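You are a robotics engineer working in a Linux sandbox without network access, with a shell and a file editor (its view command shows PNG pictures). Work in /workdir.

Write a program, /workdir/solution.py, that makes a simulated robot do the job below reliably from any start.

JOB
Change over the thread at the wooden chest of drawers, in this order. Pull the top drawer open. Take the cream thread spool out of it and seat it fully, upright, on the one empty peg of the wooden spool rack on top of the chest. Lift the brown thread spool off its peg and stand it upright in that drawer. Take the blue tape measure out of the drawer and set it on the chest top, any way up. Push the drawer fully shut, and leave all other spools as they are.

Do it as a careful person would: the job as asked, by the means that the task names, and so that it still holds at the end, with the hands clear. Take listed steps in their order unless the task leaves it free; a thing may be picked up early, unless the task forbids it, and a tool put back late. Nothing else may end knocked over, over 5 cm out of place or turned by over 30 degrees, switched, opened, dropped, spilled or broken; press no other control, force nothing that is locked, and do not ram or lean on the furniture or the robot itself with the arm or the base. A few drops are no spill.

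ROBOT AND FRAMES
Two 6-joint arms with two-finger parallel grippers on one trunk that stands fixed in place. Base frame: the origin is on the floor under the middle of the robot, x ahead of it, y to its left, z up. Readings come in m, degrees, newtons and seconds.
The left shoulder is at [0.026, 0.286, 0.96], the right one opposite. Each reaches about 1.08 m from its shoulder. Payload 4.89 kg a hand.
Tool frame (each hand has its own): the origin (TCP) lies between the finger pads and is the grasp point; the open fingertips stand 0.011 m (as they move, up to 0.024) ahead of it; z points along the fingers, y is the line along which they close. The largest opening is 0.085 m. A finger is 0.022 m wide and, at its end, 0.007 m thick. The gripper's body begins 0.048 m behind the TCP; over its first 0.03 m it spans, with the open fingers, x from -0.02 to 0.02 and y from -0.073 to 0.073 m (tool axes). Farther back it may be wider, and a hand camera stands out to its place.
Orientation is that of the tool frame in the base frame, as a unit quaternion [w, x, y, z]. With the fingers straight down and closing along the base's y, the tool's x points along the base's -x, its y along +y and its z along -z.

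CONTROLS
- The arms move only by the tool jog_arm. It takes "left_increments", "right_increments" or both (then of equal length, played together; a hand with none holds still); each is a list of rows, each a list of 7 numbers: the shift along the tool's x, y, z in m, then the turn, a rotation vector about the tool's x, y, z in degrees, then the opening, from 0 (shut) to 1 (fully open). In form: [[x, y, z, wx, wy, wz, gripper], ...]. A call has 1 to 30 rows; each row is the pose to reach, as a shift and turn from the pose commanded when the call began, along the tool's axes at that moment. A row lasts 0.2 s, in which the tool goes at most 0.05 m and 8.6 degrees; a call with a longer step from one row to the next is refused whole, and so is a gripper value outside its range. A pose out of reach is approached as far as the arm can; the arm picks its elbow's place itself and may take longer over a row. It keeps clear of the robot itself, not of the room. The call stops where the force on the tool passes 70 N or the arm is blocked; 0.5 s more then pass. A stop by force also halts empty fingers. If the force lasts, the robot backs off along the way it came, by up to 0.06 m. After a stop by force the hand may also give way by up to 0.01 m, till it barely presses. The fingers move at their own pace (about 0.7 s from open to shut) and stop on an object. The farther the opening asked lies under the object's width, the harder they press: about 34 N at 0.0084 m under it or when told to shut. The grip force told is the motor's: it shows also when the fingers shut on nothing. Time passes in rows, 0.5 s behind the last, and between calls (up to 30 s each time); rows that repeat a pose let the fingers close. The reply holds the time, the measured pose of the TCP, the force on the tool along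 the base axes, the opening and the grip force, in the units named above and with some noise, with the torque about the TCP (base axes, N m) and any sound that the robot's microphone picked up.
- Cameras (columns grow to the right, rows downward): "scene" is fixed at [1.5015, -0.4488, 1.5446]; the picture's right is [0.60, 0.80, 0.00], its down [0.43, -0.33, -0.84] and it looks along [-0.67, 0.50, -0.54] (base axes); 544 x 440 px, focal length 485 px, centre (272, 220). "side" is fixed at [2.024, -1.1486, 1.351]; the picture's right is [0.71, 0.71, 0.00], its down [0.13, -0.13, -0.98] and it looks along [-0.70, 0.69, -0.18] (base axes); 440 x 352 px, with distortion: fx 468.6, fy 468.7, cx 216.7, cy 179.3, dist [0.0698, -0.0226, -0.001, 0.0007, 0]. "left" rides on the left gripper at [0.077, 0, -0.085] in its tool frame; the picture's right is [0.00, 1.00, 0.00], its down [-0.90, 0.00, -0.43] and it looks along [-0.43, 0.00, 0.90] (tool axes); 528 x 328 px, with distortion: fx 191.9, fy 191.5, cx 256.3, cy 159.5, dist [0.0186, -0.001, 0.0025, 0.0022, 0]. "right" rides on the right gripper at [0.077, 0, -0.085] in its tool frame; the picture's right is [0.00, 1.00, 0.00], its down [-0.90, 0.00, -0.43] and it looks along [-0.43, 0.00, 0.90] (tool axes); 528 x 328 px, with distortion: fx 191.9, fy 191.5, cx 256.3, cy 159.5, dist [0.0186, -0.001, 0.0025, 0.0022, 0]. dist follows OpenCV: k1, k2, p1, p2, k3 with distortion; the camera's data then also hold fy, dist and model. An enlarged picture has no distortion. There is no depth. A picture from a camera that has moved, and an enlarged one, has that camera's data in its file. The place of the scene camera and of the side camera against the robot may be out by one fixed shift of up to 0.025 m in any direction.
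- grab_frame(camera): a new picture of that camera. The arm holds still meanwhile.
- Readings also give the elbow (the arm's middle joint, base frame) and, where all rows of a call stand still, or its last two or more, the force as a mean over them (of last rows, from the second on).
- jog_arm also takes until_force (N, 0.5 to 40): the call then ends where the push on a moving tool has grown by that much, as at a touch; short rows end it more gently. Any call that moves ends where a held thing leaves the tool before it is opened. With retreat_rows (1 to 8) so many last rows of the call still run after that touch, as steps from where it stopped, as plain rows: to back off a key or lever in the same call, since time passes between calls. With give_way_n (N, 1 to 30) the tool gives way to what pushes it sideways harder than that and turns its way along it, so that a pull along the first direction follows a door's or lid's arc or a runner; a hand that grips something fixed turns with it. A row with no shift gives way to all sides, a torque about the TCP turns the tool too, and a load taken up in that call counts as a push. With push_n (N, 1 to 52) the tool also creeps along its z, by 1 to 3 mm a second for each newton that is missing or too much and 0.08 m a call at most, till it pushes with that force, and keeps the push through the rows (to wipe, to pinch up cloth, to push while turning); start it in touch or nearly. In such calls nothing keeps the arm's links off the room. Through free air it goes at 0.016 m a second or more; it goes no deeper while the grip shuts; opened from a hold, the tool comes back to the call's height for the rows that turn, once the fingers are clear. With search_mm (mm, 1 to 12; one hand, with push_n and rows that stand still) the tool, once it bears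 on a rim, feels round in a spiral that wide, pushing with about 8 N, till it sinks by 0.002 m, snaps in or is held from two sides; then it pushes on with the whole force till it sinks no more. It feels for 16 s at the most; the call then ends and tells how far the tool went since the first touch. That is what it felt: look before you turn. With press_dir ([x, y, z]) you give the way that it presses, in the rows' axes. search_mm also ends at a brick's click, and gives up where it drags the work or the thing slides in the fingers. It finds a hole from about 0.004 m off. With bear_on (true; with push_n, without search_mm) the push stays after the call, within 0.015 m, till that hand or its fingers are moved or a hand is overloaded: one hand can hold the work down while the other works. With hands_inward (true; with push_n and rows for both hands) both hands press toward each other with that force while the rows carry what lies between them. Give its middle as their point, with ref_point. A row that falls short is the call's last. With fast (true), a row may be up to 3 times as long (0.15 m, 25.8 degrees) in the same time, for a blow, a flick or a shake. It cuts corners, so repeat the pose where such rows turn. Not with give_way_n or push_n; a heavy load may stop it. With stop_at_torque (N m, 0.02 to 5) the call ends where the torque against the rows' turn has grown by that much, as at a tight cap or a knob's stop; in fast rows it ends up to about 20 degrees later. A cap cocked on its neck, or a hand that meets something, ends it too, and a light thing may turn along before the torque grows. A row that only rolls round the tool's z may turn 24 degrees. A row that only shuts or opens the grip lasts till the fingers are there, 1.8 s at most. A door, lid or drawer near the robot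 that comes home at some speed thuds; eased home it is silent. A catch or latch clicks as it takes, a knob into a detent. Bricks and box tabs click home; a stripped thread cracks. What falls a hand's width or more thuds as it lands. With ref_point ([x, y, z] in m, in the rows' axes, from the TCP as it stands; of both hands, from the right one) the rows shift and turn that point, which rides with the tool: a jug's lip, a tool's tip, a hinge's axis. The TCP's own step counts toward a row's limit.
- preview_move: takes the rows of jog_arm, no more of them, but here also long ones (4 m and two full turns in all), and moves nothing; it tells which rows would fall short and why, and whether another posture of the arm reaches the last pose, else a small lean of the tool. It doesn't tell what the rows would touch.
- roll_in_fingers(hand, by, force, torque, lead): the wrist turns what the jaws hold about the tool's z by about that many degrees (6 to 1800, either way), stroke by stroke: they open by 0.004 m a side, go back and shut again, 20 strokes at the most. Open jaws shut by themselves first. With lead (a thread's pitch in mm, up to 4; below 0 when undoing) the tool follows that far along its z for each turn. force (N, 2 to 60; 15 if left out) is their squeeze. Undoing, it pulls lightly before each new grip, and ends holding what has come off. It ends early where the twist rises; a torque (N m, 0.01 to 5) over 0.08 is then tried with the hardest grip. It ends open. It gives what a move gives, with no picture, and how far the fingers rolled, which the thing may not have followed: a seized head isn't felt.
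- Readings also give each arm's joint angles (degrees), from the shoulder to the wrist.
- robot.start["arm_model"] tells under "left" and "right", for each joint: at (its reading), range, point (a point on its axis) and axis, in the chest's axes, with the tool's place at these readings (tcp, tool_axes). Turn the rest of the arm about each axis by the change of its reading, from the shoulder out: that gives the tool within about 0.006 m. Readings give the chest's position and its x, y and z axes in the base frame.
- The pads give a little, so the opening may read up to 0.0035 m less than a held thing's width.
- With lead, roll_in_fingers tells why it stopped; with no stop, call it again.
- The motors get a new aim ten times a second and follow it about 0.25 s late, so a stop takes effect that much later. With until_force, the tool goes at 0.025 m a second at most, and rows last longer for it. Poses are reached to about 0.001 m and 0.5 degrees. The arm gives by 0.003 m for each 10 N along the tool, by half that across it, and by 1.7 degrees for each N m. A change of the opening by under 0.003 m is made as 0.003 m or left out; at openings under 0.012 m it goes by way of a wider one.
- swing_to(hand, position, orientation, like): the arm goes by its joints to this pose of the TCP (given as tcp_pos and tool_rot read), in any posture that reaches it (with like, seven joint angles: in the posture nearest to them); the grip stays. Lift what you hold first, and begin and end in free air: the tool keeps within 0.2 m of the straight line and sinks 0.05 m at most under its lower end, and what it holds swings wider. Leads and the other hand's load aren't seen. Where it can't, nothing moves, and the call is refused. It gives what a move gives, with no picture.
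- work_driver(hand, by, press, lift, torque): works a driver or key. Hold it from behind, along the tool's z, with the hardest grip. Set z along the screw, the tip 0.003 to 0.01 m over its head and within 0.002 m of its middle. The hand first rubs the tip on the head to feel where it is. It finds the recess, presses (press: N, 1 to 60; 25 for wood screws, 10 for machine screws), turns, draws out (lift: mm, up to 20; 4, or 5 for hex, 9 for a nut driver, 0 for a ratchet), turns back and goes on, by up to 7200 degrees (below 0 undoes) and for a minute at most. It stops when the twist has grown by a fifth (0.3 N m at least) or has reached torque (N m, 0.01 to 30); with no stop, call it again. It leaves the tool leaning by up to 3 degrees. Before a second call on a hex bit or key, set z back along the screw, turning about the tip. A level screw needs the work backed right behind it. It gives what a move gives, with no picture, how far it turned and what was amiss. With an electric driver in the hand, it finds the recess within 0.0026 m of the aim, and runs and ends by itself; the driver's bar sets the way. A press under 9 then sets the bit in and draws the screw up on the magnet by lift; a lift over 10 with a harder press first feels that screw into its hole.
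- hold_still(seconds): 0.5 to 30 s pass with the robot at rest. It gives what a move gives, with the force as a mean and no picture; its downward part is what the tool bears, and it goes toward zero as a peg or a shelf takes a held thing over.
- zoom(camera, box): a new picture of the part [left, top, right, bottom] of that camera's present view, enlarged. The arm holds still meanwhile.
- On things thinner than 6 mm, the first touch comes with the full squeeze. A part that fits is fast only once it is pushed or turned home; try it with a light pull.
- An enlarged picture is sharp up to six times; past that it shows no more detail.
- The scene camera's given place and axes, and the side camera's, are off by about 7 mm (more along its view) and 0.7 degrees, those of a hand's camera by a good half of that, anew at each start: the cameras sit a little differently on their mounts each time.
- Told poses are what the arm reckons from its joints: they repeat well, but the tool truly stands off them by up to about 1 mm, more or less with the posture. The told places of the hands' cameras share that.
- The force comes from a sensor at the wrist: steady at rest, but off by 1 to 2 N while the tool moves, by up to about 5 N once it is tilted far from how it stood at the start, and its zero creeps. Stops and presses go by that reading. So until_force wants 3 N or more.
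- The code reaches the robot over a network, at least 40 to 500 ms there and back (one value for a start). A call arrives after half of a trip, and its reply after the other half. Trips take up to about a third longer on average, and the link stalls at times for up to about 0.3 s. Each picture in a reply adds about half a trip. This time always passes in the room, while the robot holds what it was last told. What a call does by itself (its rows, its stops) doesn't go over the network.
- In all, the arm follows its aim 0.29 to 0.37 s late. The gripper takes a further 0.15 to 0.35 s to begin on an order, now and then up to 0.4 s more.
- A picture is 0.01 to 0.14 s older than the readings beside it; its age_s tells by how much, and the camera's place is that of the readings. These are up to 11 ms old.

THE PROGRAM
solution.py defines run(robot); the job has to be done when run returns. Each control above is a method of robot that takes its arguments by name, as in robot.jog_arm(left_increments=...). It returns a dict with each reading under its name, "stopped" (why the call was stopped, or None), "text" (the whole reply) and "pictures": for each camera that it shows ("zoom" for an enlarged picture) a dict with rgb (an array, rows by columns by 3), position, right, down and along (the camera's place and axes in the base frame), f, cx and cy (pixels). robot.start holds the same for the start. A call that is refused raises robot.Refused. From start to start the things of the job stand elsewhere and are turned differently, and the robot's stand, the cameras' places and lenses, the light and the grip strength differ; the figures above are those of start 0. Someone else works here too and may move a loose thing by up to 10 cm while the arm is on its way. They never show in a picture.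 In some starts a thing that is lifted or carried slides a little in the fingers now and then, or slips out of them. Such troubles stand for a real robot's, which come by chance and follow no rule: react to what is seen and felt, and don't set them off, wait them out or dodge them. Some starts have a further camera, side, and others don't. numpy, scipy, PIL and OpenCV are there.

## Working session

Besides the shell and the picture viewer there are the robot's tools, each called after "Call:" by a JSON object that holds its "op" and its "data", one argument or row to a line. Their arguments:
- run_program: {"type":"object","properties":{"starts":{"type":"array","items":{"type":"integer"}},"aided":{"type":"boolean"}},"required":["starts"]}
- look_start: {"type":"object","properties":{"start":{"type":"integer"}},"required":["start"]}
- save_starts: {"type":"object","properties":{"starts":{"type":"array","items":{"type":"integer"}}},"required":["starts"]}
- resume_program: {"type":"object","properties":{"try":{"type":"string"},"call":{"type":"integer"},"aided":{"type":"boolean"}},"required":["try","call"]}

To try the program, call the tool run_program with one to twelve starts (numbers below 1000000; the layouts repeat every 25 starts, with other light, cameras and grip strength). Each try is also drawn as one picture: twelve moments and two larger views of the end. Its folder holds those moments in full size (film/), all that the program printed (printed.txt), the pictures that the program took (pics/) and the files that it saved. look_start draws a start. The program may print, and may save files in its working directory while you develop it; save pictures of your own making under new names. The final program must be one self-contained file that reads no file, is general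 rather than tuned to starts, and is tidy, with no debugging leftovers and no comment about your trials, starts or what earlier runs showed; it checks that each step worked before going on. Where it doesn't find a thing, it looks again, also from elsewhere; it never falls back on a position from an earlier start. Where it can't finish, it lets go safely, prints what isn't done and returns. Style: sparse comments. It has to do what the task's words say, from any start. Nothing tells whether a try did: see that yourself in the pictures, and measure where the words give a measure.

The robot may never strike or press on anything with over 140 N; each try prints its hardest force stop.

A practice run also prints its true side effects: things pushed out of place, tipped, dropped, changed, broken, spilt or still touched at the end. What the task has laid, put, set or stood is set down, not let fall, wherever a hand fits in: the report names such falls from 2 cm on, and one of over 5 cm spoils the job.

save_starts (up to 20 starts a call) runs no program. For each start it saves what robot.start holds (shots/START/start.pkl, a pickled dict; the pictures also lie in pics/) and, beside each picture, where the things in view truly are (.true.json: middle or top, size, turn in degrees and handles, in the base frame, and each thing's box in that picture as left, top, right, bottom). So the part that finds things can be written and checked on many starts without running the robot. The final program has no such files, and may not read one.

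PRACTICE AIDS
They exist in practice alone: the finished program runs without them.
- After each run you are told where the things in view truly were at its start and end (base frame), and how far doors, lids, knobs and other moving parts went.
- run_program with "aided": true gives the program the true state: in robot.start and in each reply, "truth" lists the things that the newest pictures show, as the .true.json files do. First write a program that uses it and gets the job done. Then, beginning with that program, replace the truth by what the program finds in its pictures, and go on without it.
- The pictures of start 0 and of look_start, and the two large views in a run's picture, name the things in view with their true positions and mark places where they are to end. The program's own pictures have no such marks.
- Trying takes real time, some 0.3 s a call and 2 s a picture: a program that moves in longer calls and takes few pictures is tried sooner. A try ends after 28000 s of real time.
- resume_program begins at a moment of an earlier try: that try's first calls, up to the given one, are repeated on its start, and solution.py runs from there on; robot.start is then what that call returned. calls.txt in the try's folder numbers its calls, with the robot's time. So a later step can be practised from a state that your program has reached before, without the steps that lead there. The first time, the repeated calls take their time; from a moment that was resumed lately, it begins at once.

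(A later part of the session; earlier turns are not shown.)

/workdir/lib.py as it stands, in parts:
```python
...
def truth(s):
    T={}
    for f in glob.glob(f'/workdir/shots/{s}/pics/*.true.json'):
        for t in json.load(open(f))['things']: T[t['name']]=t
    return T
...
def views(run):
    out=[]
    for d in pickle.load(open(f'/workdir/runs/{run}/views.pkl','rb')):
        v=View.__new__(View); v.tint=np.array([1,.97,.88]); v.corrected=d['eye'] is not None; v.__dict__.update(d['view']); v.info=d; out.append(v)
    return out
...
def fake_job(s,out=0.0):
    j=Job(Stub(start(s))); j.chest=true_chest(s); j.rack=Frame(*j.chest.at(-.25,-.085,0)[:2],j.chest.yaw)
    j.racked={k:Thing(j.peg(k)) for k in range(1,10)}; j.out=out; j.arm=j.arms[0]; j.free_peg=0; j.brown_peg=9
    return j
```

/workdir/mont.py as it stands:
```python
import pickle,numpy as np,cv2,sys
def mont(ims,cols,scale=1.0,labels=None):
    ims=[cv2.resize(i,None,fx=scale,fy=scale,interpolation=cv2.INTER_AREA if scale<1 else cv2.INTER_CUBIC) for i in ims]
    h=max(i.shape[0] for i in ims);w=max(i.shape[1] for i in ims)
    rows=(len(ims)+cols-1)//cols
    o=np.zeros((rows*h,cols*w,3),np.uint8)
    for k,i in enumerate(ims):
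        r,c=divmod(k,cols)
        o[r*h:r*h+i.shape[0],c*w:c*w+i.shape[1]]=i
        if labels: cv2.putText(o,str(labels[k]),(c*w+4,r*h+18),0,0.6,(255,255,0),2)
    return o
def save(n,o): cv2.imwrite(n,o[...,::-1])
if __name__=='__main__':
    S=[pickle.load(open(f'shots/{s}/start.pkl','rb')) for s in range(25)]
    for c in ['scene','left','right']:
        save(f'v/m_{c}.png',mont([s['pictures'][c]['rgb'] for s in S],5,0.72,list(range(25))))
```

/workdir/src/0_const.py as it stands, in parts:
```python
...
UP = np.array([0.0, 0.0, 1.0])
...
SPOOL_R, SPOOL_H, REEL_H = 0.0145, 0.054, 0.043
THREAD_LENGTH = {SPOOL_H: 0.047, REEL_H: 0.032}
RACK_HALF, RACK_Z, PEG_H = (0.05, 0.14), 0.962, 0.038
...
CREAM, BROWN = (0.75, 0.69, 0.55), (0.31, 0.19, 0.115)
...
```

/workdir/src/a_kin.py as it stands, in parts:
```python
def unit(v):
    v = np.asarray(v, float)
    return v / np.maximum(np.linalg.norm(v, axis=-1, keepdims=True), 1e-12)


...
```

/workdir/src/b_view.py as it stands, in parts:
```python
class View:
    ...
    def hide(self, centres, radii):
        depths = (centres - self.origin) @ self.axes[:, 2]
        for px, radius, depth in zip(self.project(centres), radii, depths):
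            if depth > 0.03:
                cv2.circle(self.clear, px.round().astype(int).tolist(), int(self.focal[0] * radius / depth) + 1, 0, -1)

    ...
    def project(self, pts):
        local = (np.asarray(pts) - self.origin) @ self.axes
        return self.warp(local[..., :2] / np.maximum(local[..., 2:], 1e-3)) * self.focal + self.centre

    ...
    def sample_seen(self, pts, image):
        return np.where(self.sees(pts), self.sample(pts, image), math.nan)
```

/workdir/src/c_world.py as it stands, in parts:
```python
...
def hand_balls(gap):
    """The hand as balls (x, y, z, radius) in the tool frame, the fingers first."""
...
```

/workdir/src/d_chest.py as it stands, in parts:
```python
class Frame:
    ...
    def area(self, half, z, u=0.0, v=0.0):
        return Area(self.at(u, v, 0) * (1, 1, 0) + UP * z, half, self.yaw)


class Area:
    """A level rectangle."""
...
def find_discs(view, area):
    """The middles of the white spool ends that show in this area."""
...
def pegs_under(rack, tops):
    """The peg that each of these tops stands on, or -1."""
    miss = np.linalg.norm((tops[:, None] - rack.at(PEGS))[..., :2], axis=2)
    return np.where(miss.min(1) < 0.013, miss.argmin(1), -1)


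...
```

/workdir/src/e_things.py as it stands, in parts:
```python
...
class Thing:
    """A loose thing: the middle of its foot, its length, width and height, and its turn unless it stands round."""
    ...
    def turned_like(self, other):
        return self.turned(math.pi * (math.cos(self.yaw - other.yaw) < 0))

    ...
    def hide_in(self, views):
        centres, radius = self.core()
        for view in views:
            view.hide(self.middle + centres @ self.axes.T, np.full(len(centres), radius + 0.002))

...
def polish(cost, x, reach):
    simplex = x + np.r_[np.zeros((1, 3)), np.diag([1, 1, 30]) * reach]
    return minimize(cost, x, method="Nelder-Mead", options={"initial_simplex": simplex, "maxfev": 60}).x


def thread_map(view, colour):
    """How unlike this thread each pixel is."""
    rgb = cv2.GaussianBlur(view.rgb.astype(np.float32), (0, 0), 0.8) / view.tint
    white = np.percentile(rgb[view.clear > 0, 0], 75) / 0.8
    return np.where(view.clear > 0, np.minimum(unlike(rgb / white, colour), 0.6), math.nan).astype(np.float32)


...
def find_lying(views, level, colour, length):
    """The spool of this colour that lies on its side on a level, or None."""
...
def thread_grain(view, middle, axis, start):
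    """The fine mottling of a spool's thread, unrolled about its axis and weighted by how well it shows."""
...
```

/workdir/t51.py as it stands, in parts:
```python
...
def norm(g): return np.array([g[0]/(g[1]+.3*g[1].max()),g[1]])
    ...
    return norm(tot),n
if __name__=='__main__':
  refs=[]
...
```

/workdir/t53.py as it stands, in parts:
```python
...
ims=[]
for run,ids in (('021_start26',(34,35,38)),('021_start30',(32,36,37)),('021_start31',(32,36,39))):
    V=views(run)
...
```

View /workdir/v/a.png

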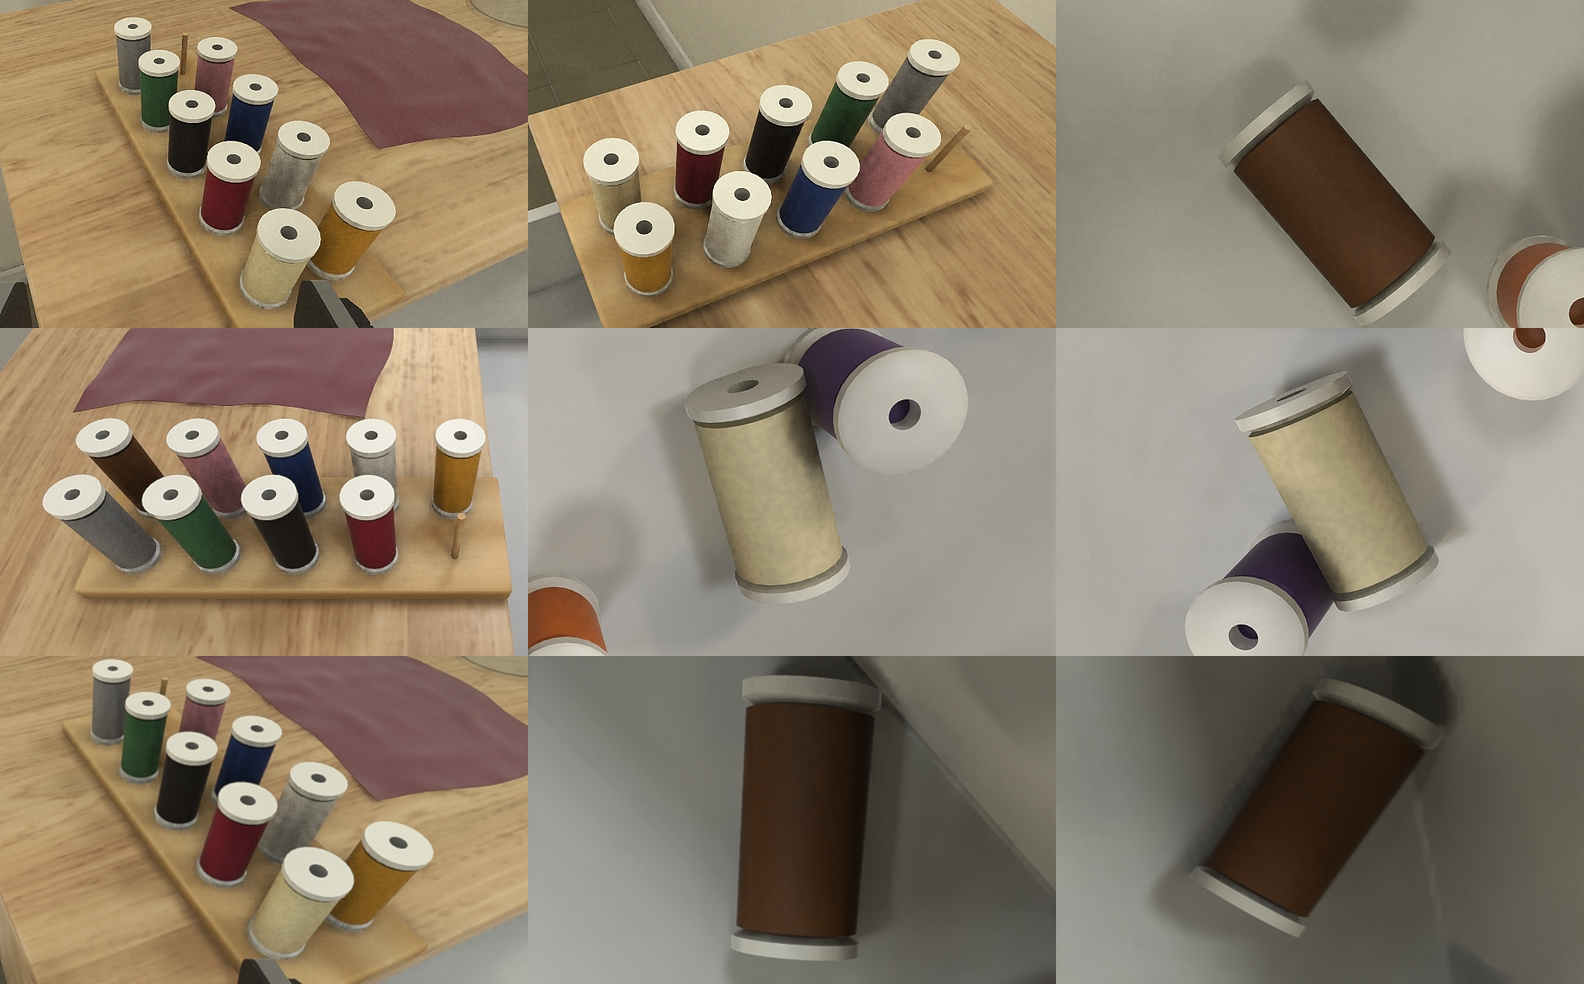

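```bash
cd /workdir; cat > t54.py <<'E'
from lib import *
def ref(run,s,ids):
    V=views(run); j=fake_job(s); tops=j.rack.area(RACK_HALF,RACK_Z+SPOOL_H); g=0
    for i in ids:
        view=V[i]; view.clear=view.clear.copy()
        for top in sorted(find_discs(view,tops),key=lambda t:np.linalg.norm(t-view.origin)):
            sp=Thing(top-UP*SPOOL_H)
            g=g+thread_grain(view,sp.middle,UP,j.rack.axes[:,0]); sp.hide_in([view])
    return g
def show(g): return np.repeat(np.clip(128+g/(g[g!=0].std()+1e-9)*40,0,255).astype(np.uint8)[...,None],3,2)
if __name__=='__main__':
    V=views('021_start26'); print([ (v.clear>0).mean() for v in V[34:38]])
    ims=[]
    for run,i,foot,yaw,col in (('021_start26',38,(.7014,.3814,.769),332.3,BROWN),('021_start31',36,(.7668,.521,.769),-3.2,BROWN),('021_start31',39,(.7678,.5213,.769),-4.9,BROWN),('021_start30',37,(.871,-.1103,.769),166.2,CREAM)):
        v=views(run)[i]; t=Thing(foot,(.029,.054,.029),math.radians(yaw),col)
        ims.append(show(thread_grain(v,t.middle,t.axes[:,1],UP)))
        im=v.rgb.astype(np.float32); l=np.log(im[...,0]+5); d=cv2.GaussianBlur(l,(0,0),1.5)-cv2.GaussianBlur(l,(0,0),10)
        ims.append(cv2.resize(np.repeat(np.clip(128+d*3000,0,255).astype(np.uint8)[...,None],3,2),None,fx=.4,fy=.4,interpolation=cv2.INTER_AREA))
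    save('v/a.png',mont(ims,2,3))
E
python3 t54.py
```

```text
[np.float64(0.7541112342941612), np.float64(0.7382321692535108), np.float64(0.8264100609756098), np.float64(0.8260578344419808)]
```

View /workdir/v/a.png

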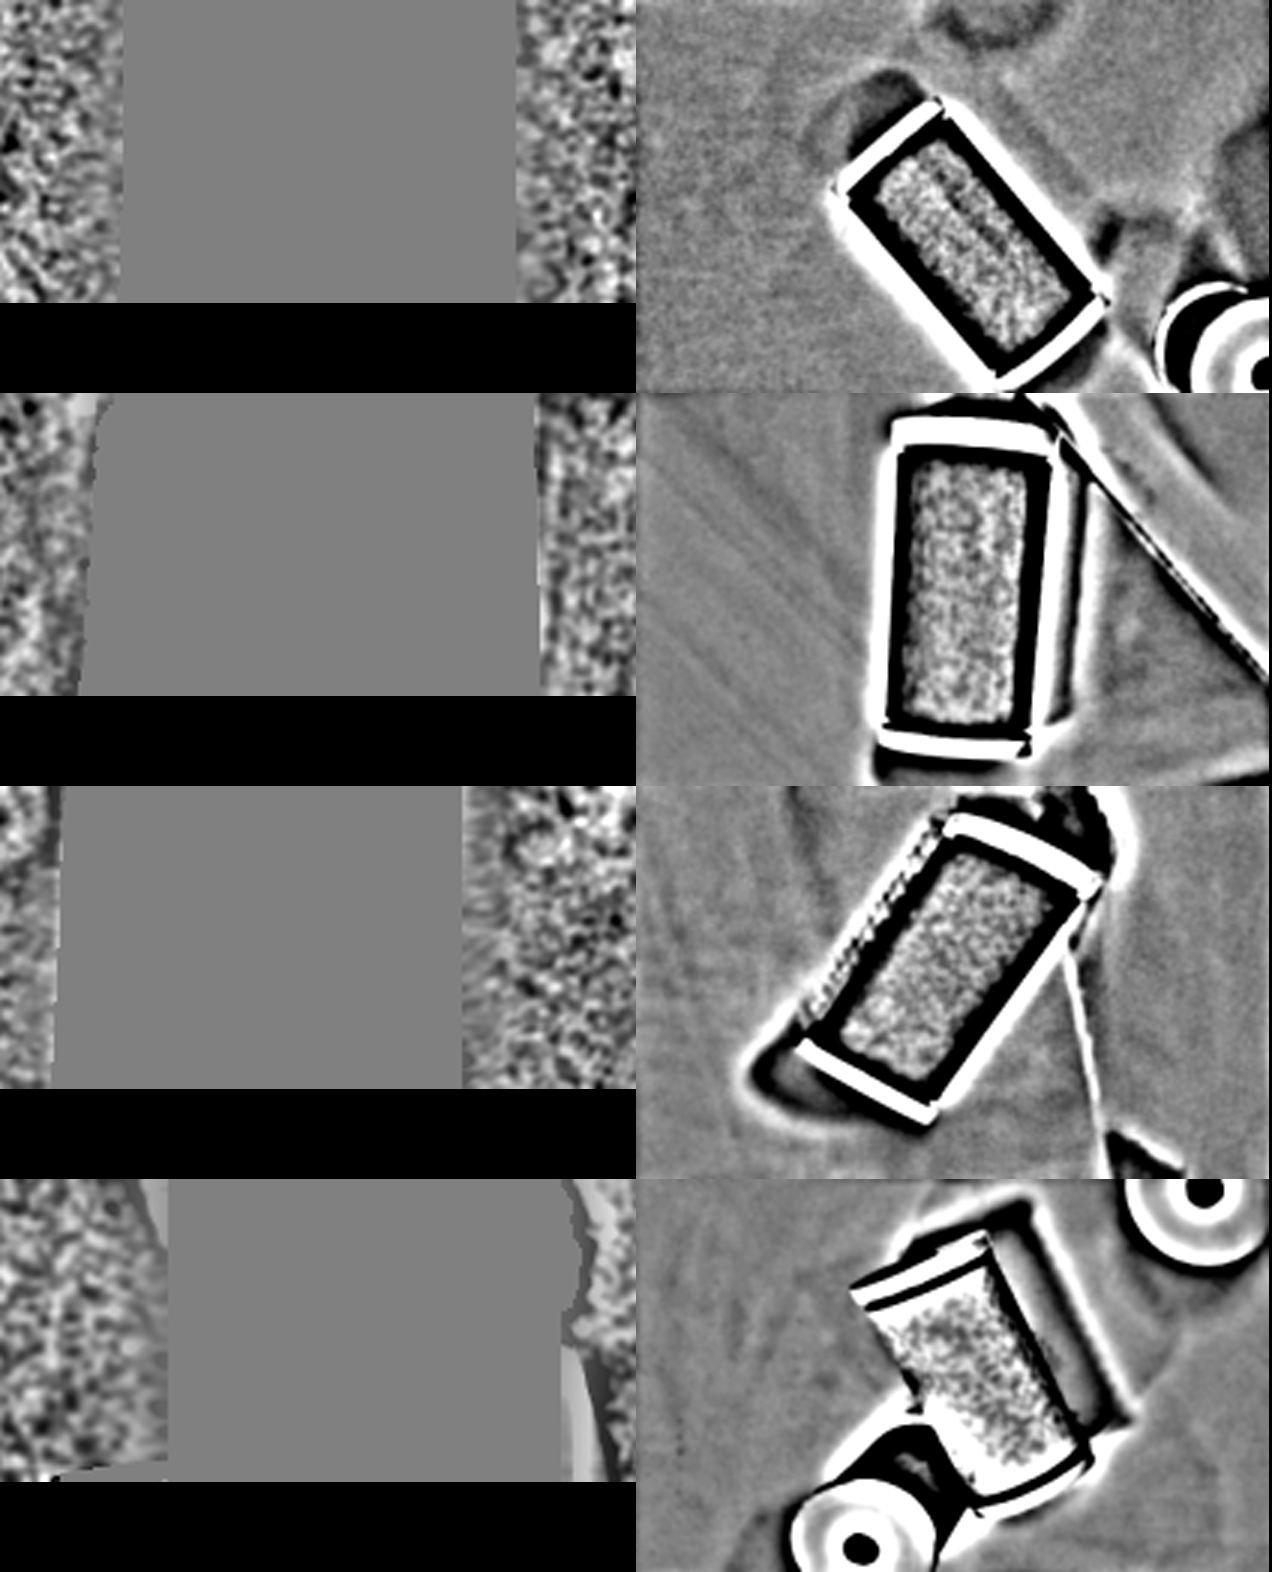

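```bash
cd /workdir; cat > t55.py <<'E'
from lib import *
def fresh(v):
    v=copy.copy(v); v.clear=np.ones(v.rgb.shape[:2],np.uint8); b=hand_balls(v.info['gap'])[:-2]
    v.hide(v.info['pos']+b[:,:3]@v.info['rot'].T,b[:,3]+.003); return v
def parts(run,s,ids,G=thread_grain):
    V=views(run); j=fake_job(s); tops=j.rack.area(RACK_HALF,RACK_Z+SPOOL_H); out=[]
    for i in ids:
        view=fresh(V[i])
        for top in sorted(find_discs(view,tops),key=lambda t:np.linalg.norm(t-view.origin)):
            sp=Thing(top-UP*SPOOL_H); peg=pegs_under(j.rack,top[None])[0]
            out.append((peg,i,G(view,sp.middle,UP,j.rack.axes[:,0]))); sp.hide_in([view])
    return out
def z(grain,other,sh=8):
    C=lambda a,b: np.fft.irfft2(np.fft.rfft2(a)*np.fft.rfft2(b).conj(),a.shape)[np.arange(-sh,sh+1)]
    sc=np.abs(C(grain**2,other**2)); Z=C(grain,other)/np.sqrt(sc+.001*sc.max()+1e-20)/5
    i=np.unravel_index(Z.argmax(),Z.shape); return round(float(Z[i]),1),int(i[0]-sh),round(i[1]*360/Z.shape[1])
def show(g): return np.repeat(np.clip(128+g/(g[g!=0].std()+1e-9)*40,0,255).astype(np.uint8)[...,None],3,2)
RUNS=(('021_start26',26,(34,35,36,37)),('021_start30',30,(32,33,34,35)),('021_start31',31,(32,33,34,35)))
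if __name__=='__main__':
    P={r:parts(r,s,ids) for r,s,ids in RUNS}
    R={r:sum(g for p,i,g in P[r] if p>0) for r in P}
    names=list(R)
    for a,b in itertools.combinations(names,2): print(a,b,z(R[a],R[b]),z(R[a],R[b][::-1,::-1]))
    for r in names:
        other=sum(R[k] for k in names if k!=r)
        print(r); 
        for p,i,g in sorted(P[r],key=lambda x:x[:2]):
            if (g!=0).sum()>1500: print('   ',p,i,(g!=0).sum(),z(g,other),z(g[::-1,::-1],other))
    save('v/a.png',mont([show(R[r]) for r in names]+[show(sum(R.values()))],2,3))
E
python3 t55.py
```

```text
021_start26 021_start30 (7.1, 0, 358) (3.8, 6, 199)
021_start26 021_start31 (10.0, 0, 0) (2.9, -4, 314)
021_start30 021_start31 (7.2, 0, 0) (3.6, -1, 105)
021_start26
    0 34 6052 (6.8, 0, 352) (3.0, 6, 56)
    0 35 4301 (3.0, -7, 141) (2.1, -8, 39)
    1 34 7010 (4.5, 0, 0) (2.8, 2, 190)
    1 35 6195 (2.7, 8, 233) (2.9, -8, 204)
    2 34 6907 (2.4, 8, 343) (2.8, -2, 155)
    2 35 7249 (3.0, 3, 219) (3.1, 1, 117)
    2 36 7159 (2.7, -3, 211) (3.8, -2, 146)
    2 37 7132 (2.8, -1, 194) (2.7, 6, 185)
    3 34 5759 (4.3, 0, 0) (3.0, -2, 34)
    3 35 6292 (4.1, -1, 0) (3.0, 5, 76)
    3 36 6245 (3.0, -5, 7) (3.7, 5, 251)
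    3 37 6236 (3.9, 0, 0) (3.1, -6, 65)
    4 34 4648 (5.0, 0, 0) (3.1, 7, 343)
    4 35 5474 (4.3, 0, 0) (2.7, -8, 267)
    4 36 6674 (6.1, 0, 0) (3.0, 8, 340)
    4 37 6672 (4.6, 0, 0) (3.2, 3, 129)
    5 34 5552 (5.2, 0, 358) (2.6, -5, 226)
    5 35 5312 (5.4, 0, 357) (2.8, 7, 292)
    6 34 7412 (4.6, 0, 0) (3.5, 1, 258)
    6 35 6283 (5.7, 0, 0) (4.1, 2, 312)
    7 34 5645 (3.3, -1, 358) (3.2, 0, 53)
    7 35 6730 (3.0, 8, 256) (2.3, -8, 328)
    7 36 6738 (2.7, 3, 350) (2.4, -3, 343)
    7 37 6798 (3.2, -3, 272) (3.1, 3, 109)
    8 34 5270 (3.6, 0, 358) (2.2, -8, 132)
    8 35 6869 (5.6, 0, 0) (2.8, -3, 192)
    8 36 6186 (6.0, 0, 358) (3.3, -6, 160)
    8 37 6182 (5.8, -1, 0) (3.2, -6, 207)
021_start30
    1 32 6860 (2.9, 0, 2) (2.9, -5, 319)
    1 33 3823 (2.5, -8, 224) (2.8, -6, 163)
    1 35 7206 (3.0, 2, 83) (3.0, -5, 211)
    2 32 7201 (3.1, -8, 329) (3.7, -1, 56)
    2 33 5935 (2.7, -5, 126) (2.7, -1, 329)
    2 34 6065 (3.0, -5, 348) (2.6, 0, 180)
    2 35 7256 (3.4, -4, 61) (3.2, -5, 285)
    3 32 7486 (4.6, 0, 2) (2.7, -6, 66)
    3 34 6464 (2.6, -8, 127) (3.1, 7, 262)
    3 35 7026 (3.2, 1, 2) (3.6, 5, 109)
    4 32 7735 (6.2, 0, 0) (4.3, 3, 255)
    4 34 4375 (3.5, 0, 2) (2.7, 0, 282)
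    4 35 7010 (4.4, 0, 2) (3.3, -5, 323)
    5 32 7128 (3.5, 0, 0) (3.0, -2, 357)
    5 33 5349 (6.4, -1, 0) (3.1, 8, 82)
    6 32 2691 (3.3, 0, 0) (3.0, 0, 253)
    6 33 5721 (6.5, 0, 0) (2.5, -8, 139)
    6 35 6002 (3.3, 1, 173) (2.5, 8, 352)
    7 32 4083 (3.3, 0, 2) (3.2, -8, 263)
    7 35 4167 (3.0, 6, 37) (3.2, -6, 165)
    8 32 5959 (3.4, 1, 2) (3.0, -8, 161)
    8 34 6170 (5.0, 0, 0) (3.1, 8, 323)
    8 35 2556 (2.7, 4, 255) (2.8, 0, 194)
    9 32 5072 (3.0, 6, 348) (3.2, 8, 216)
    9 34 5531 (3.4, 0, 0) (2.7, 0, 352)
    9 35 2222 (2.3, -8, 202) (2.9, -3, 31)
021_start31
    0 32 6895 (7.4, 0, 357) (2.7, -5, 75)
    0 33 4202 (4.2, 0, 357) (3.0, 0, 241)
    1 32 7351 (4.2, -1, 358) (3.6, 3, 260)
    1 33 5791 (2.9, 7, 80) (2.7, -8, 78)
    1 34 6655 (4.3, 1, 358) (3.2, 8, 358)
    1 35 6749 (4.2, 0, 0) (2.9, 7, 256)
    2 32 7638 (2.9, -4, 70) (2.6, -4, 36)
    2 33 6636 (3.1, -1, 355) (3.1, 7, 110)
    2 34 5894 (3.2, -6, 8) (2.5, 7, 170)
    2 35 5865 (2.9, 8, 294) (3.0, 8, 173)
    3 32 7288 (5.2, 0, 0) (3.2, -2, 15)
    3 33 5469 (3.0, 4, 87) (2.8, -8, 71)
    3 34 4039 (3.5, -2, 265) (3.3, -5, 158)
    3 35 4042 (3.6, 1, 263) (2.9, -8, 59)
    4 32 6329 (6.7, 0, 0) (3.6, 8, 46)
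    4 33 4983 (4.3, 0, 0) (2.5, 5, 270)
    4 34 6875 (5.8, 0, 0) (2.7, -4, 7)
    4 35 6875 (5.8, 0, 0) (2.7, -4, 8)
    5 32 4943 (3.1, 0, 0) (2.2, 4, 27)
    5 33 5487 (6.1, 0, 0) (2.4, 4, 199)
    6 32 6152 (4.4, 0, 0) (3.0, 8, 92)
    6 33 6511 (5.4, 0, 0) (3.3, -7, 319)
    6 34 7191 (4.4, 0, 0) (4.0, 0, 14)
    6 35 7190 (3.6, 0, 0) (3.8, 0, 14)
    7 32 4318 (4.9, 0, 2) (3.0, -7, 200)
    7 33 6828 (2.9, 0, 358) (2.6, 8, 323)
    7 34 6239 (3.1, -3, 138) (2.6, -5, 343)
    7 35 6256 (3.2, 0, 358) (2.3, -5, 343)
    8 32 3876 (4.0, 0, 0) (3.2, 8, 46)
    8 33 6957 (5.8, 0, 0) (3.1, -3, 326)
    8 34 5645 (5.9, 0, 0) (3.3, -4, 36)
    8 35 5641 (5.9, 0, 0) (2.6, -7, 318)
```

View /workdir/v/a.png

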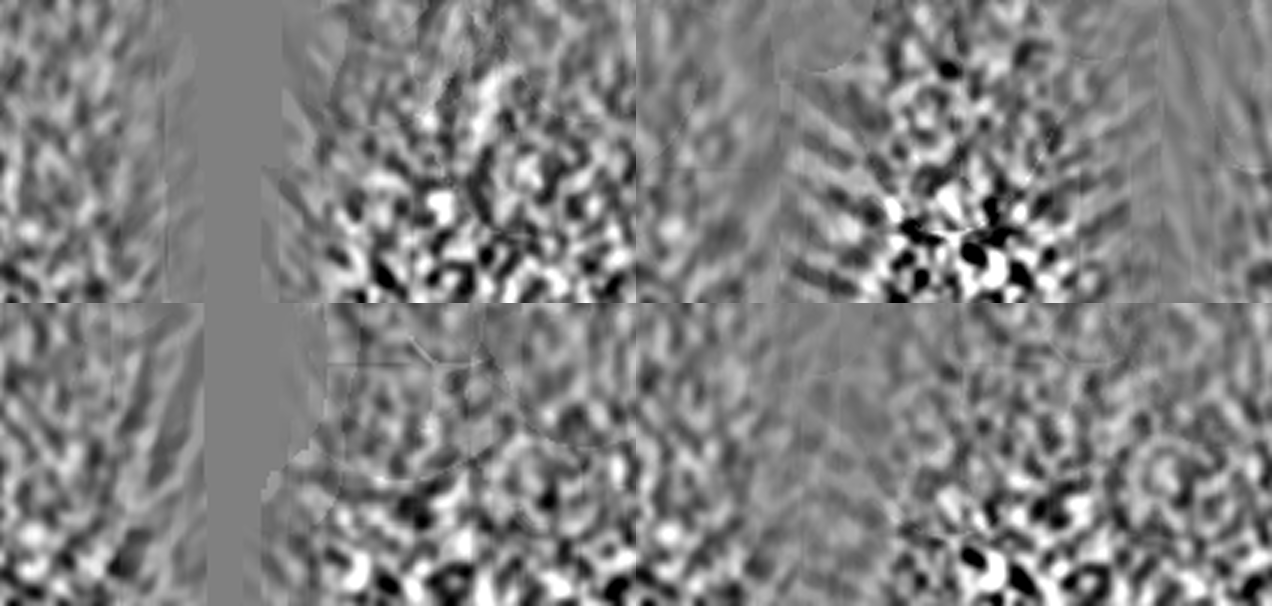

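```bash
cd /workdir; cat > t56.py <<'E'
from t55 import *
def lying(run,ids,foot,col,G=thread_grain):
    V=views(run); out=[]; first=None
    for i in ids:
        v=fresh(V[i]); t=find_lying([v],Area(np.array(foot),.02),col,SPOOL_H)
        if t is None: continue
        first=first or t; t=t.turned_like(first); out.append((i,t,v))
    return out
if __name__=='__main__':
    P={r:parts(r,s,ids) for r,s,ids in RUNS}
    R={r:sum(g for p,i,g in P[r] if p>0) for r in P}; R['all']=sum(R.values())
    for run,ids,foot,col in (('021_start31',(36,37,38,39,40),(.7677,.5196,.769),BROWN),('021_start26',(38,39),(.7014,.3814,.769),BROWN),('021_start26',(42,43),(.6635,.2417,.769),BROWN),('021_start30',(44,45),(.78,-.003,.769),CREAM)):
        L=lying(run,ids,foot,col); G=[thread_grain(v,t.middle,t.axes[:,1],UP) for i,t,v in L]
        print(run,[round(math.degrees(t.yaw)) for i,t,v in L])
        for a,b in itertools.combinations(range(len(G)),2): print('  ',L[a][0],L[b][0],z(G[a],G[b]))
        for (i,t,v),g in zip(L,G):
            h=thread_grain(v,t.middle,-t.axes[:,1],UP)
            print('  ',i,'own',z(g,R[run]),z(h,R[run]),'all',z(g,R['all']),z(h,R['all']))
E
python3 t56.py
```

```text
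021_start31 [177, 176, 179, 175, 174]
   36 37 (4.5, 4, 353)
   36 38 (3.4, 3, 353)
   36 39 (4.8, 0, 352)
   36 40 (3.7, 4, 358)
   37 38 (4.9, -1, 2)
   37 39 (5.9, -4, 0)
   37 40 (4.3, -8, 19)
   38 39 (3.0, 3, 346)
   38 40 (4.0, -1, 10)
   39 40 (3.6, 4, 5)
   36 own (3.3, 1, 287) (2.5, -8, 287) all (4.6, 1, 287) (2.2, -4, 238)
   37 own (2.5, 7, 160) (2.5, -7, 290) all (3.8, -3, 294) (2.7, -7, 292)
   38 own (2.3, -6, 270) (2.8, -1, 292) all (2.5, -3, 124) (2.5, 4, 66)
   39 own (3.5, 1, 294) (2.6, -8, 188) all (4.4, 1, 294) (2.5, -1, 20)
   40 own (2.7, -2, 255) (2.4, 2, 180) all (2.7, -6, 114) (3.2, -1, 246)
021_start26 [152, 152]
   38 39 (2.7, 4, 0)
   38 own (2.5, -1, 100) (4.5, 0, 158) all (2.4, -1, 228) (6.4, 0, 158)
   39 own (2.5, 5, 287) (3.4, 5, 158) all (2.6, 1, 129) (4.0, 4, 158)
021_start26 [1, 0]
   42 43 (1.9, 1, 350)
   42 own (2.6, 2, 318) (2.3, 1, 156) all (2.9, -8, 343) (3.2, 1, 155)
   43 own (2.4, -1, 314) (2.1, -7, 73) all (2.5, -7, 341) (2.9, 5, 158)
021_start30 [30, 33]
   44 45 (7.5, 0, 355)
   44 own (5.4, 1, 238) (3.0, 5, 282) all (6.8, 2, 238) (2.7, 6, 282)
   45 own (5.5, 0, 245) (2.4, 5, 277) all (5.9, 0, 245) (2.2, 7, 97)
```

```bash
cd /workdir; grep -E "vantage|survey|hidden|TROUBLE| view " runs/021_start30/log.txt | sed -n '/ 396 /,$p' | cut -c1-90 | grep -v " view " | head -64; python3 - <<'E'
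from lib import *
print({k:(t.get('size')) for k,t in truth(0).items()})
V=views('021_start30'); v=V[49]
save('v/a.png',mont([v.rgb,(v.rgb*(0.4+0.6*v.clear[...,None])).astype(np.uint8)],2,1.4))
print([t for t in V[30].info['truth']][:3] if V[30].info['truth'] else None)
E
```

```text
[162 396 638] TROUBLE the rack is not as it was
[164 400 643] vantage left [-0.2496 -0.0811  1.262 ] 9.0799
[167 405 653] vantage left [-0.457  -0.0837  1.262 ] 6.8034
[170 409 662] vantage left [-0.3135 -0.3     1.169 ] 6.7191
[173 414 671] hidden 0.2392 1.0000
[173 414 671] vantage left [-0.28   -0.3755  1.169 ] 6.3178
[176 418 678] hidden 0.0646 0.5239
[176 418 679] vantage left [-0.07  -0.3    1.169] 4.7347
[179 422 685] hidden 0.0646 0.1699
[179 422 686] vantage left [-0.21   -0.3755  1.169 ] 5.7603
[182 425 692] hidden 0.0383 0.1005
[182 425 700] survey 
[188 447 727] vantage left [-0.2491 -0.0818  1.262 ] 6.9816
[193 457 739] vantage left [-0.2477 -0.2903  1.262 ] 6.9823
[198 469 756] vantage right [-0.21  -0.451  1.169] 6.0543
[202 476 766] hidden 0.0502 1.0000
[202 476 766] vantage right [-0.28   -0.4455  1.169 ] 6.1244
[205 479 772] hidden 0.0048 0.0837
[205 479 775] survey 
[205 479 776] TROUBLE it is out of the hands' reach
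[205 479 776] vantage right [-0.498  -0.3337  1.262 ] 7.5844
[208 486 786] vantage right [-0.4999 -0.3316  1.262 ] 7.5316
[211 489 793] vantage right [-0.3135 -0.4455  1.169 ] 6.0070
[214 493 799] hidden 0.0215 1.0000
[214 493 800] vantage right [-0.3135 -0.451   1.169 ] 5.8133
[217 496 804] hidden 0.0191 0.0215
[217 496 805] vantage right [-0.28  -0.451  1.169] 5.9339
[220 499 810] hidden 0.0000 0.0191
[220 499 816] survey 
[220 499 817] TROUBLE it is out of the hands' reach
[220 499 818] vantage right [-0.2492 -0.3305  1.262 ] 7.3193
[223 510 830] vantage right [-0.4574 -0.2902  1.262 ] 7.2274
[226 514 838] vantage right [-0.3135 -0.451   1.169 ] 6.0680
[229 518 845] hidden 0.0239 1.0000
[229 518 846] vantage right [-0.3135 -0.451   1.169 ] 5.7615
[231 518 849] hidden 0.0239 0.0239
[231 518 850] vantage right [-0.21   -0.3055  1.169 ] 5.9734
[234 524 856] hidden 0.0000 0.0239
[234 524 860] survey 
[235 538 879] vantage left [-0.37 -0.    1.35] 6.1643
[239 546 889] hidden 0.1007 1.0000
[239 546 890] vantage left [-0.37  -0.195  1.35 ] 5.3221
[242 549 895] hidden 0.0165 0.1850
[242 549 895] vantage left [-0.1625  0.      1.35  ] 4.8705
[245 553 903] hidden 0.0018 0.1429
[245 553 906] survey 
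[245 553 909] TROUBLE the spool was not found
[245 553 910] vantage left [-0.2488 -0.081   1.262 ] 6.4165
[248 563 923] vantage left [-0.2493 -0.0821  1.262 ] 6.6608
[251 571 936] vantage right [-0.07  -0.451  1.169] 5.6793
[254 577 945] hidden 0.0957 1.0000
[254 577 946] vantage right [-0.14   -0.4455  1.169 ] 6.0793
[257 580 952] hidden 0.0096 0.1938
[257 580 954] vantage right [-0.07   -0.3755  1.169 ] 5.2956
[260 584 960] hidden 0.0000 0.0789
[260 584 964] survey 
[261 596 977] vantage left [-0.325  0.     1.35 ] 4.5773
[265 603 987] hidden 0.1264 1.0000
[265 603 988] vantage left [-0.325 -0.195  1.35 ] 4.5199
[268 607 994] hidden 0.0183 0.7143
[268 607 994] vantage left [-0.1625 -0.1625  1.35  ] 5.1859
[271 610 1001] hidden 0.0092 0.0788
[271 610 1003] survey 
[271 610 1007] TROUBLE the spool was not found
{'top notions chest drawer': None, 'free peg': [0.032, 0.032], 'thread spool': [0.029, 0.029, 0.054], 'notions chest top': [0.788, 0.438], 'spool rack': [0.1, 0.28, 0.05]}
[{'name': 'top notions chest drawer', 'centre': [1.0, -0.115, 0.81], 'handles': [[0.799, -0.285, 0.831], [1.201, -0.285, 0.831]], 'moves': 'slides', 'axis': [0.0, -1.0, 0.0], 'now': 0.343, 'shut_open': [0.0, 0.343]}, {'name': 'thread spool', 'centre': [0.869, -0.11, 0.783], 'size': [0.029, 0.029, 0.054], 'yaw': -25.0, 'tilt': 90, 'foot_top_z': [0.764, 0.802]}, {'name': 'free peg', 'top': [0.727, 0.106, 0.962], 'size': [0.032, 0.032], 'yaw': 0.0}]
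```

View /workdir/v/a.png

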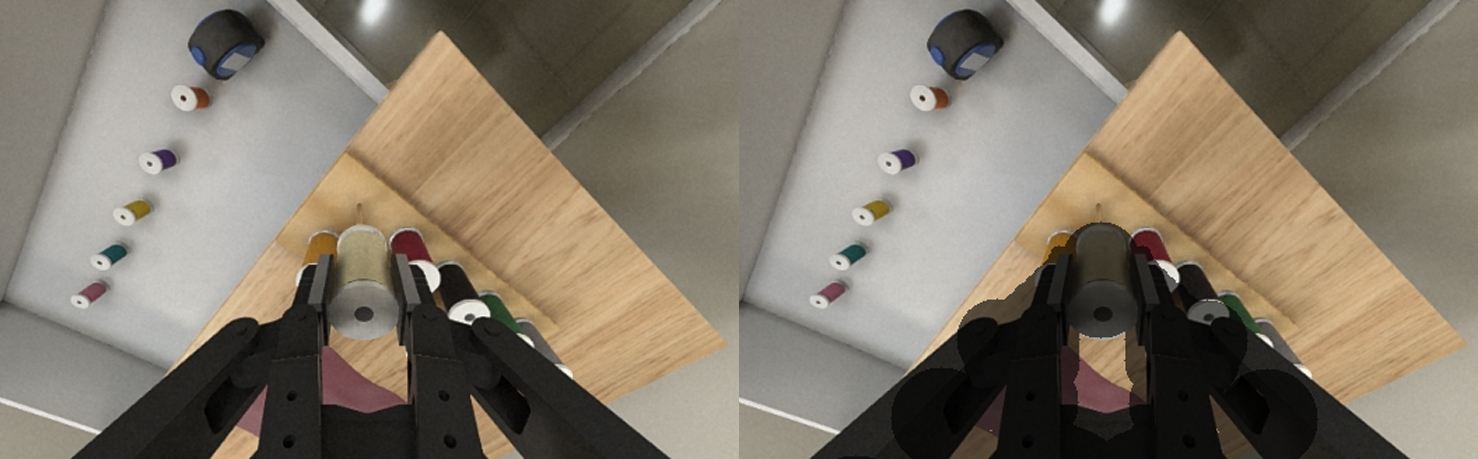

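```bash
cd /workdir; grep -nE "jog|route|TROUBLE" runs/021_start33/log.txt | awk -F'[][ ]+' '$2>=53 && $2<=58' | cut -c1-200; sed -n 54,58p runs/021_start33/calls.txt | cut -c1-300; grep -l "fell short" runs/*/printed.txt
```

```text
119:[53 150 258]  jog right 1 [ 0.894  -0.0602  0.8152] [ 1.4 -0.3  0.5] 0.0288 {} None
121:[54 153 263]  jog right 11 [ 0.8933 -0.0596  0.9399] [ 1.2  0.1 -0.4] 0.0288 {} None
122:[54 153 263]  route right 1 [ 0.0391 -0.046 ]
123:[55 159 271]  jog right 22 [ 0.9392 -0.1167  0.9246] [ 0.1  0.4 -0.4] 0.0288 {} None
124:[56 165 283]  jog right 22 [ 0.9759 -0.1774  0.9121] [-1.2  0.4 -0.2] 0.0288 {} None
125:[57 166 286]  jog right 4 [ 0.976  -0.1774  0.9121] [-0.8  0.6 -0.2] 0.0288 {} None
126:[57 166 286] TROUBLE the right arm fell short of its way
128:[58 168 290]  route right 1 [-0.0286  0.05  ]
54 153.4 s jog_arm
55 158.8 s jog_arm
56 164.9 s jog_arm
57 166.1 s jog_arm
58 168.4 s hold_still
runs/021_start33/printed.txt
```

```bash
cd /workdir; cat > t57.py <<'E'
from t56 import *
RT=.0135
def edges(view,image,middle,axis,length,reach):
    side=unit(np.cross(axis,view.origin-middle)); steps=np.linspace(-1,1,15)[:,None]; half=THREAD_LENGTH[length]/2
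    line=steps*axis*(half-.0035)
    arc=RT*(np.cos(.8*steps)*np.cross(side,axis)+np.sin(.8*steps)*side)
    pts=middle+np.array([[line+s*side*(RT+d) for s in (-1,1)]+[arc+s*axis*(half+d) for s in (-1,1)] for d in (-reach,reach)])
    inner,outer=view.sample_seen(pts,image); return outer-inner
def pose(view,t,free=True):
    image=thread_map(view,t.colour); px=view.focal[0]/np.linalg.norm(view.origin-t.middle)
    x=np.zeros(5); f=lambda x:(t.middle+x[:3],unit(t.axes@(x[3]/.025,1,x[4]/.025)))
    for reach in (.002,.001,.0004):
        im=cv2.GaussianBlur(np.nan_to_num(image,nan=.3),(0,0),reach*px*.7)
        c=lambda x:-np.nansum(np.clip(edges(view,im,*f(x),t.length,reach),-1,1))/60+2*(x[2]**2+x[4]**2)/.01**2*.002
        x=minimize(c,x,method='Nelder-Mead',options=dict(initial_simplex=x+np.r_[np.zeros((1,5)),np.eye(5)*reach*np.array([1,1,3,1,3])],maxfev=300,xatol=1e-5,fatol=1e-6)).x
    return (*f(x),x)
def draw(v,m,a):
    im=np.clip(v.rgb*1.5,0,255).astype(np.uint8).copy(); th=np.linspace(0,2*math.pi,40)[:,None]; e=unit(np.cross(a,UP)); 
    for s in (-1,1):
        for p in v.project(m+s*a*.0235+RT*(np.cos(th)*e+np.sin(th)*np.cross(a,e))): cv2.circle(im,p.round().astype(int).tolist(),1,(0,255,0),-1)
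    return im
CASES=(('021_start31',(36,37,38,39,40),(.7677,.5196,.769),BROWN),('021_start26',(38,39),(.7014,.3814,.769),BROWN),('021_start26',(42,43),(.6635,.2417,.769),BROWN),('021_start30',(44,45),(.78,-.003,.769),CREAM),('021_start30',(36,37,38,39),(.869,-.11,.769),CREAM))
if __name__=='__main__':
    P={r:parts(r,s,ids) for r,s,ids in RUNS}
    R={r:sum(g for p,i,g in P[r] if p>0) for r in P}; R['all']=sum(R.values()); ims=[]
    for run,ids,foot,col in CASES:
        L=lying(run,ids,foot,col); F=[pose(v,t) for i,t,v in L]; G=[thread_grain(v,m,a,unit(UP-a*a[2])) for (i,t,v),(m,a,x) in zip(L,F)]
        print(run)
        for (i,t,v),(m,a,x),g in zip(L,F,G):
            ims.append(draw(v,m,a)); h=g[::-1,::-1]
            print('  ',i,m,np.degrees([math.atan2(-a[0],a[1]),a[2]]).round(1),'own',z(g,R[run],3),z(h,R[run],3),'all',z(g,R['all'],3),z(h,R['all'],3))
        print('   pairs',[z(G[a],G[b]) for a,b in itertools.combinations(range(len(G)),2)])
        g=sum(G); h=g[::-1,::-1]; print('   sum own',z(g,R[run],3),z(h,R[run],3),'all',z(g,R['all'],3),z(h,R['all'],3))
    save('v/a.png',mont(ims,4,.7))
E
python3 t57.py
```

```text
021_start31
   36 [0.7678 0.5198 0.774 ] [176.6   6.6] own (3.0, 2, 292) (2.2, 3, 119) all (4.4, 2, 292) (2.2, -3, 231)
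   37 [0.7704 0.5222 0.7776] [175.3   1.8] own (2.4, 0, 98) (2.0, 0, 65) all (3.4, 0, 292) (2.4, 0, 65)
   38 [0.7687 0.5238 0.7763] [176.    0.8] own (2.6, 0, 294) (3.1, 2, 177) all (3.3, 0, 292) (2.5, 1, 66)
   39 [0.7723 0.52   0.7749] [172.6   5.7] own (3.0, 1, 292) (2.0, 0, 178) all (3.9, 1, 292) (2.4, 1, 20)
   40 [0.7677 0.5256 0.7754] [176.1   0.5] own (3.1, 2, 256) (2.6, 0, 180) all (3.9, 0, 290) (2.4, -3, 245)
   pairs [(5.3, 1, 0), (5.7, 2, 0), (6.0, 0, 0), (5.8, 2, 0), (5.7, 0, 0), (6.2, -2, 0), (5.7, 0, 0), (5.0, -2, 2), (6.5, 0, 0), (5.1, 2, 358)]
   sum own (3.3, 0, 292) (2.6, 0, 177) all (5.0, 0, 292) (2.7, 0, 65)
021_start26
   38 [0.7009 0.3804 0.7776] [152.8   8.7] own (2.5, 2, 102) (3.3, 0, 158) all (2.4, 2, 102) (5.2, 0, 156)
   39 [0.7026 0.3823 0.7769] [152.6   2. ] own (2.7, 3, 129) (3.0, 3, 156) all (2.6, 3, 129) (3.2, 2, 156)
   pairs [(2.7, 2, 0)]
   sum own (2.4, 3, 131) (3.5, 1, 156) all (2.4, 3, 129) (4.8, 1, 156)
021_start26
   42 [0.664  0.2398 0.7781] [-0.1  2. ] own (2.7, 2, 314) (2.0, -2, 324) all (1.7, 2, 312) (3.1, 2, 155)
   43 [0.664  0.2385 0.7787] [0.2 1.8] own (2.6, 2, 316) (2.2, -2, 299) all (2.2, -3, 341) (2.7, 3, 263)
   pairs [(2.2, 3, 27)]
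   sum own (3.4, 2, 314) (2.2, 3, 70) all (2.2, 3, 312) (3.5, 2, 155)
021_start30
   44 [ 0.7806 -0.0043  0.7799] [ 26.6 -10.6] own (5.2, 0, 246) (2.2, 2, 166) all (6.5, 0, 245) (2.0, -3, 238)
   45 [ 0.7784 -0.0025  0.7849] [31.   1.8] own (5.8, -2, 248) (2.5, -3, 73) all (6.6, -1, 248) (2.6, 3, 3)
   pairs [(5.6, 0, 358)]
   sum own (6.1, -1, 246) (2.4, -3, 287) all (7.4, -1, 246) (2.1, -3, 76)
021_start30
   36 [ 0.8677 -0.1148  0.7741] [155.6   4.2] own (5.5, -3, 250) (2.8, 3, 229) all (6.1, -3, 250) (2.9, 3, 229)
   37 [ 0.8778 -0.1091  0.7691] [154.7   0.4] own (4.2, 1, 253) (2.9, 0, 226) all (4.2, 1, 253) (3.0, 1, 226)
   38 [ 0.8693 -0.1076  0.7678] [155.2   1.4] own (4.2, 1, 245) (2.5, 0, 234) all (3.9, 1, 243) (2.9, -2, 170)
   pairs [(8.7, -3, 357), (8.5, -3, 5), (9.5, 0, 8)]
   sum own (3.6, -2, 251) (2.8, 3, 229) all (3.3, -2, 250) (3.0, 3, 229)
```

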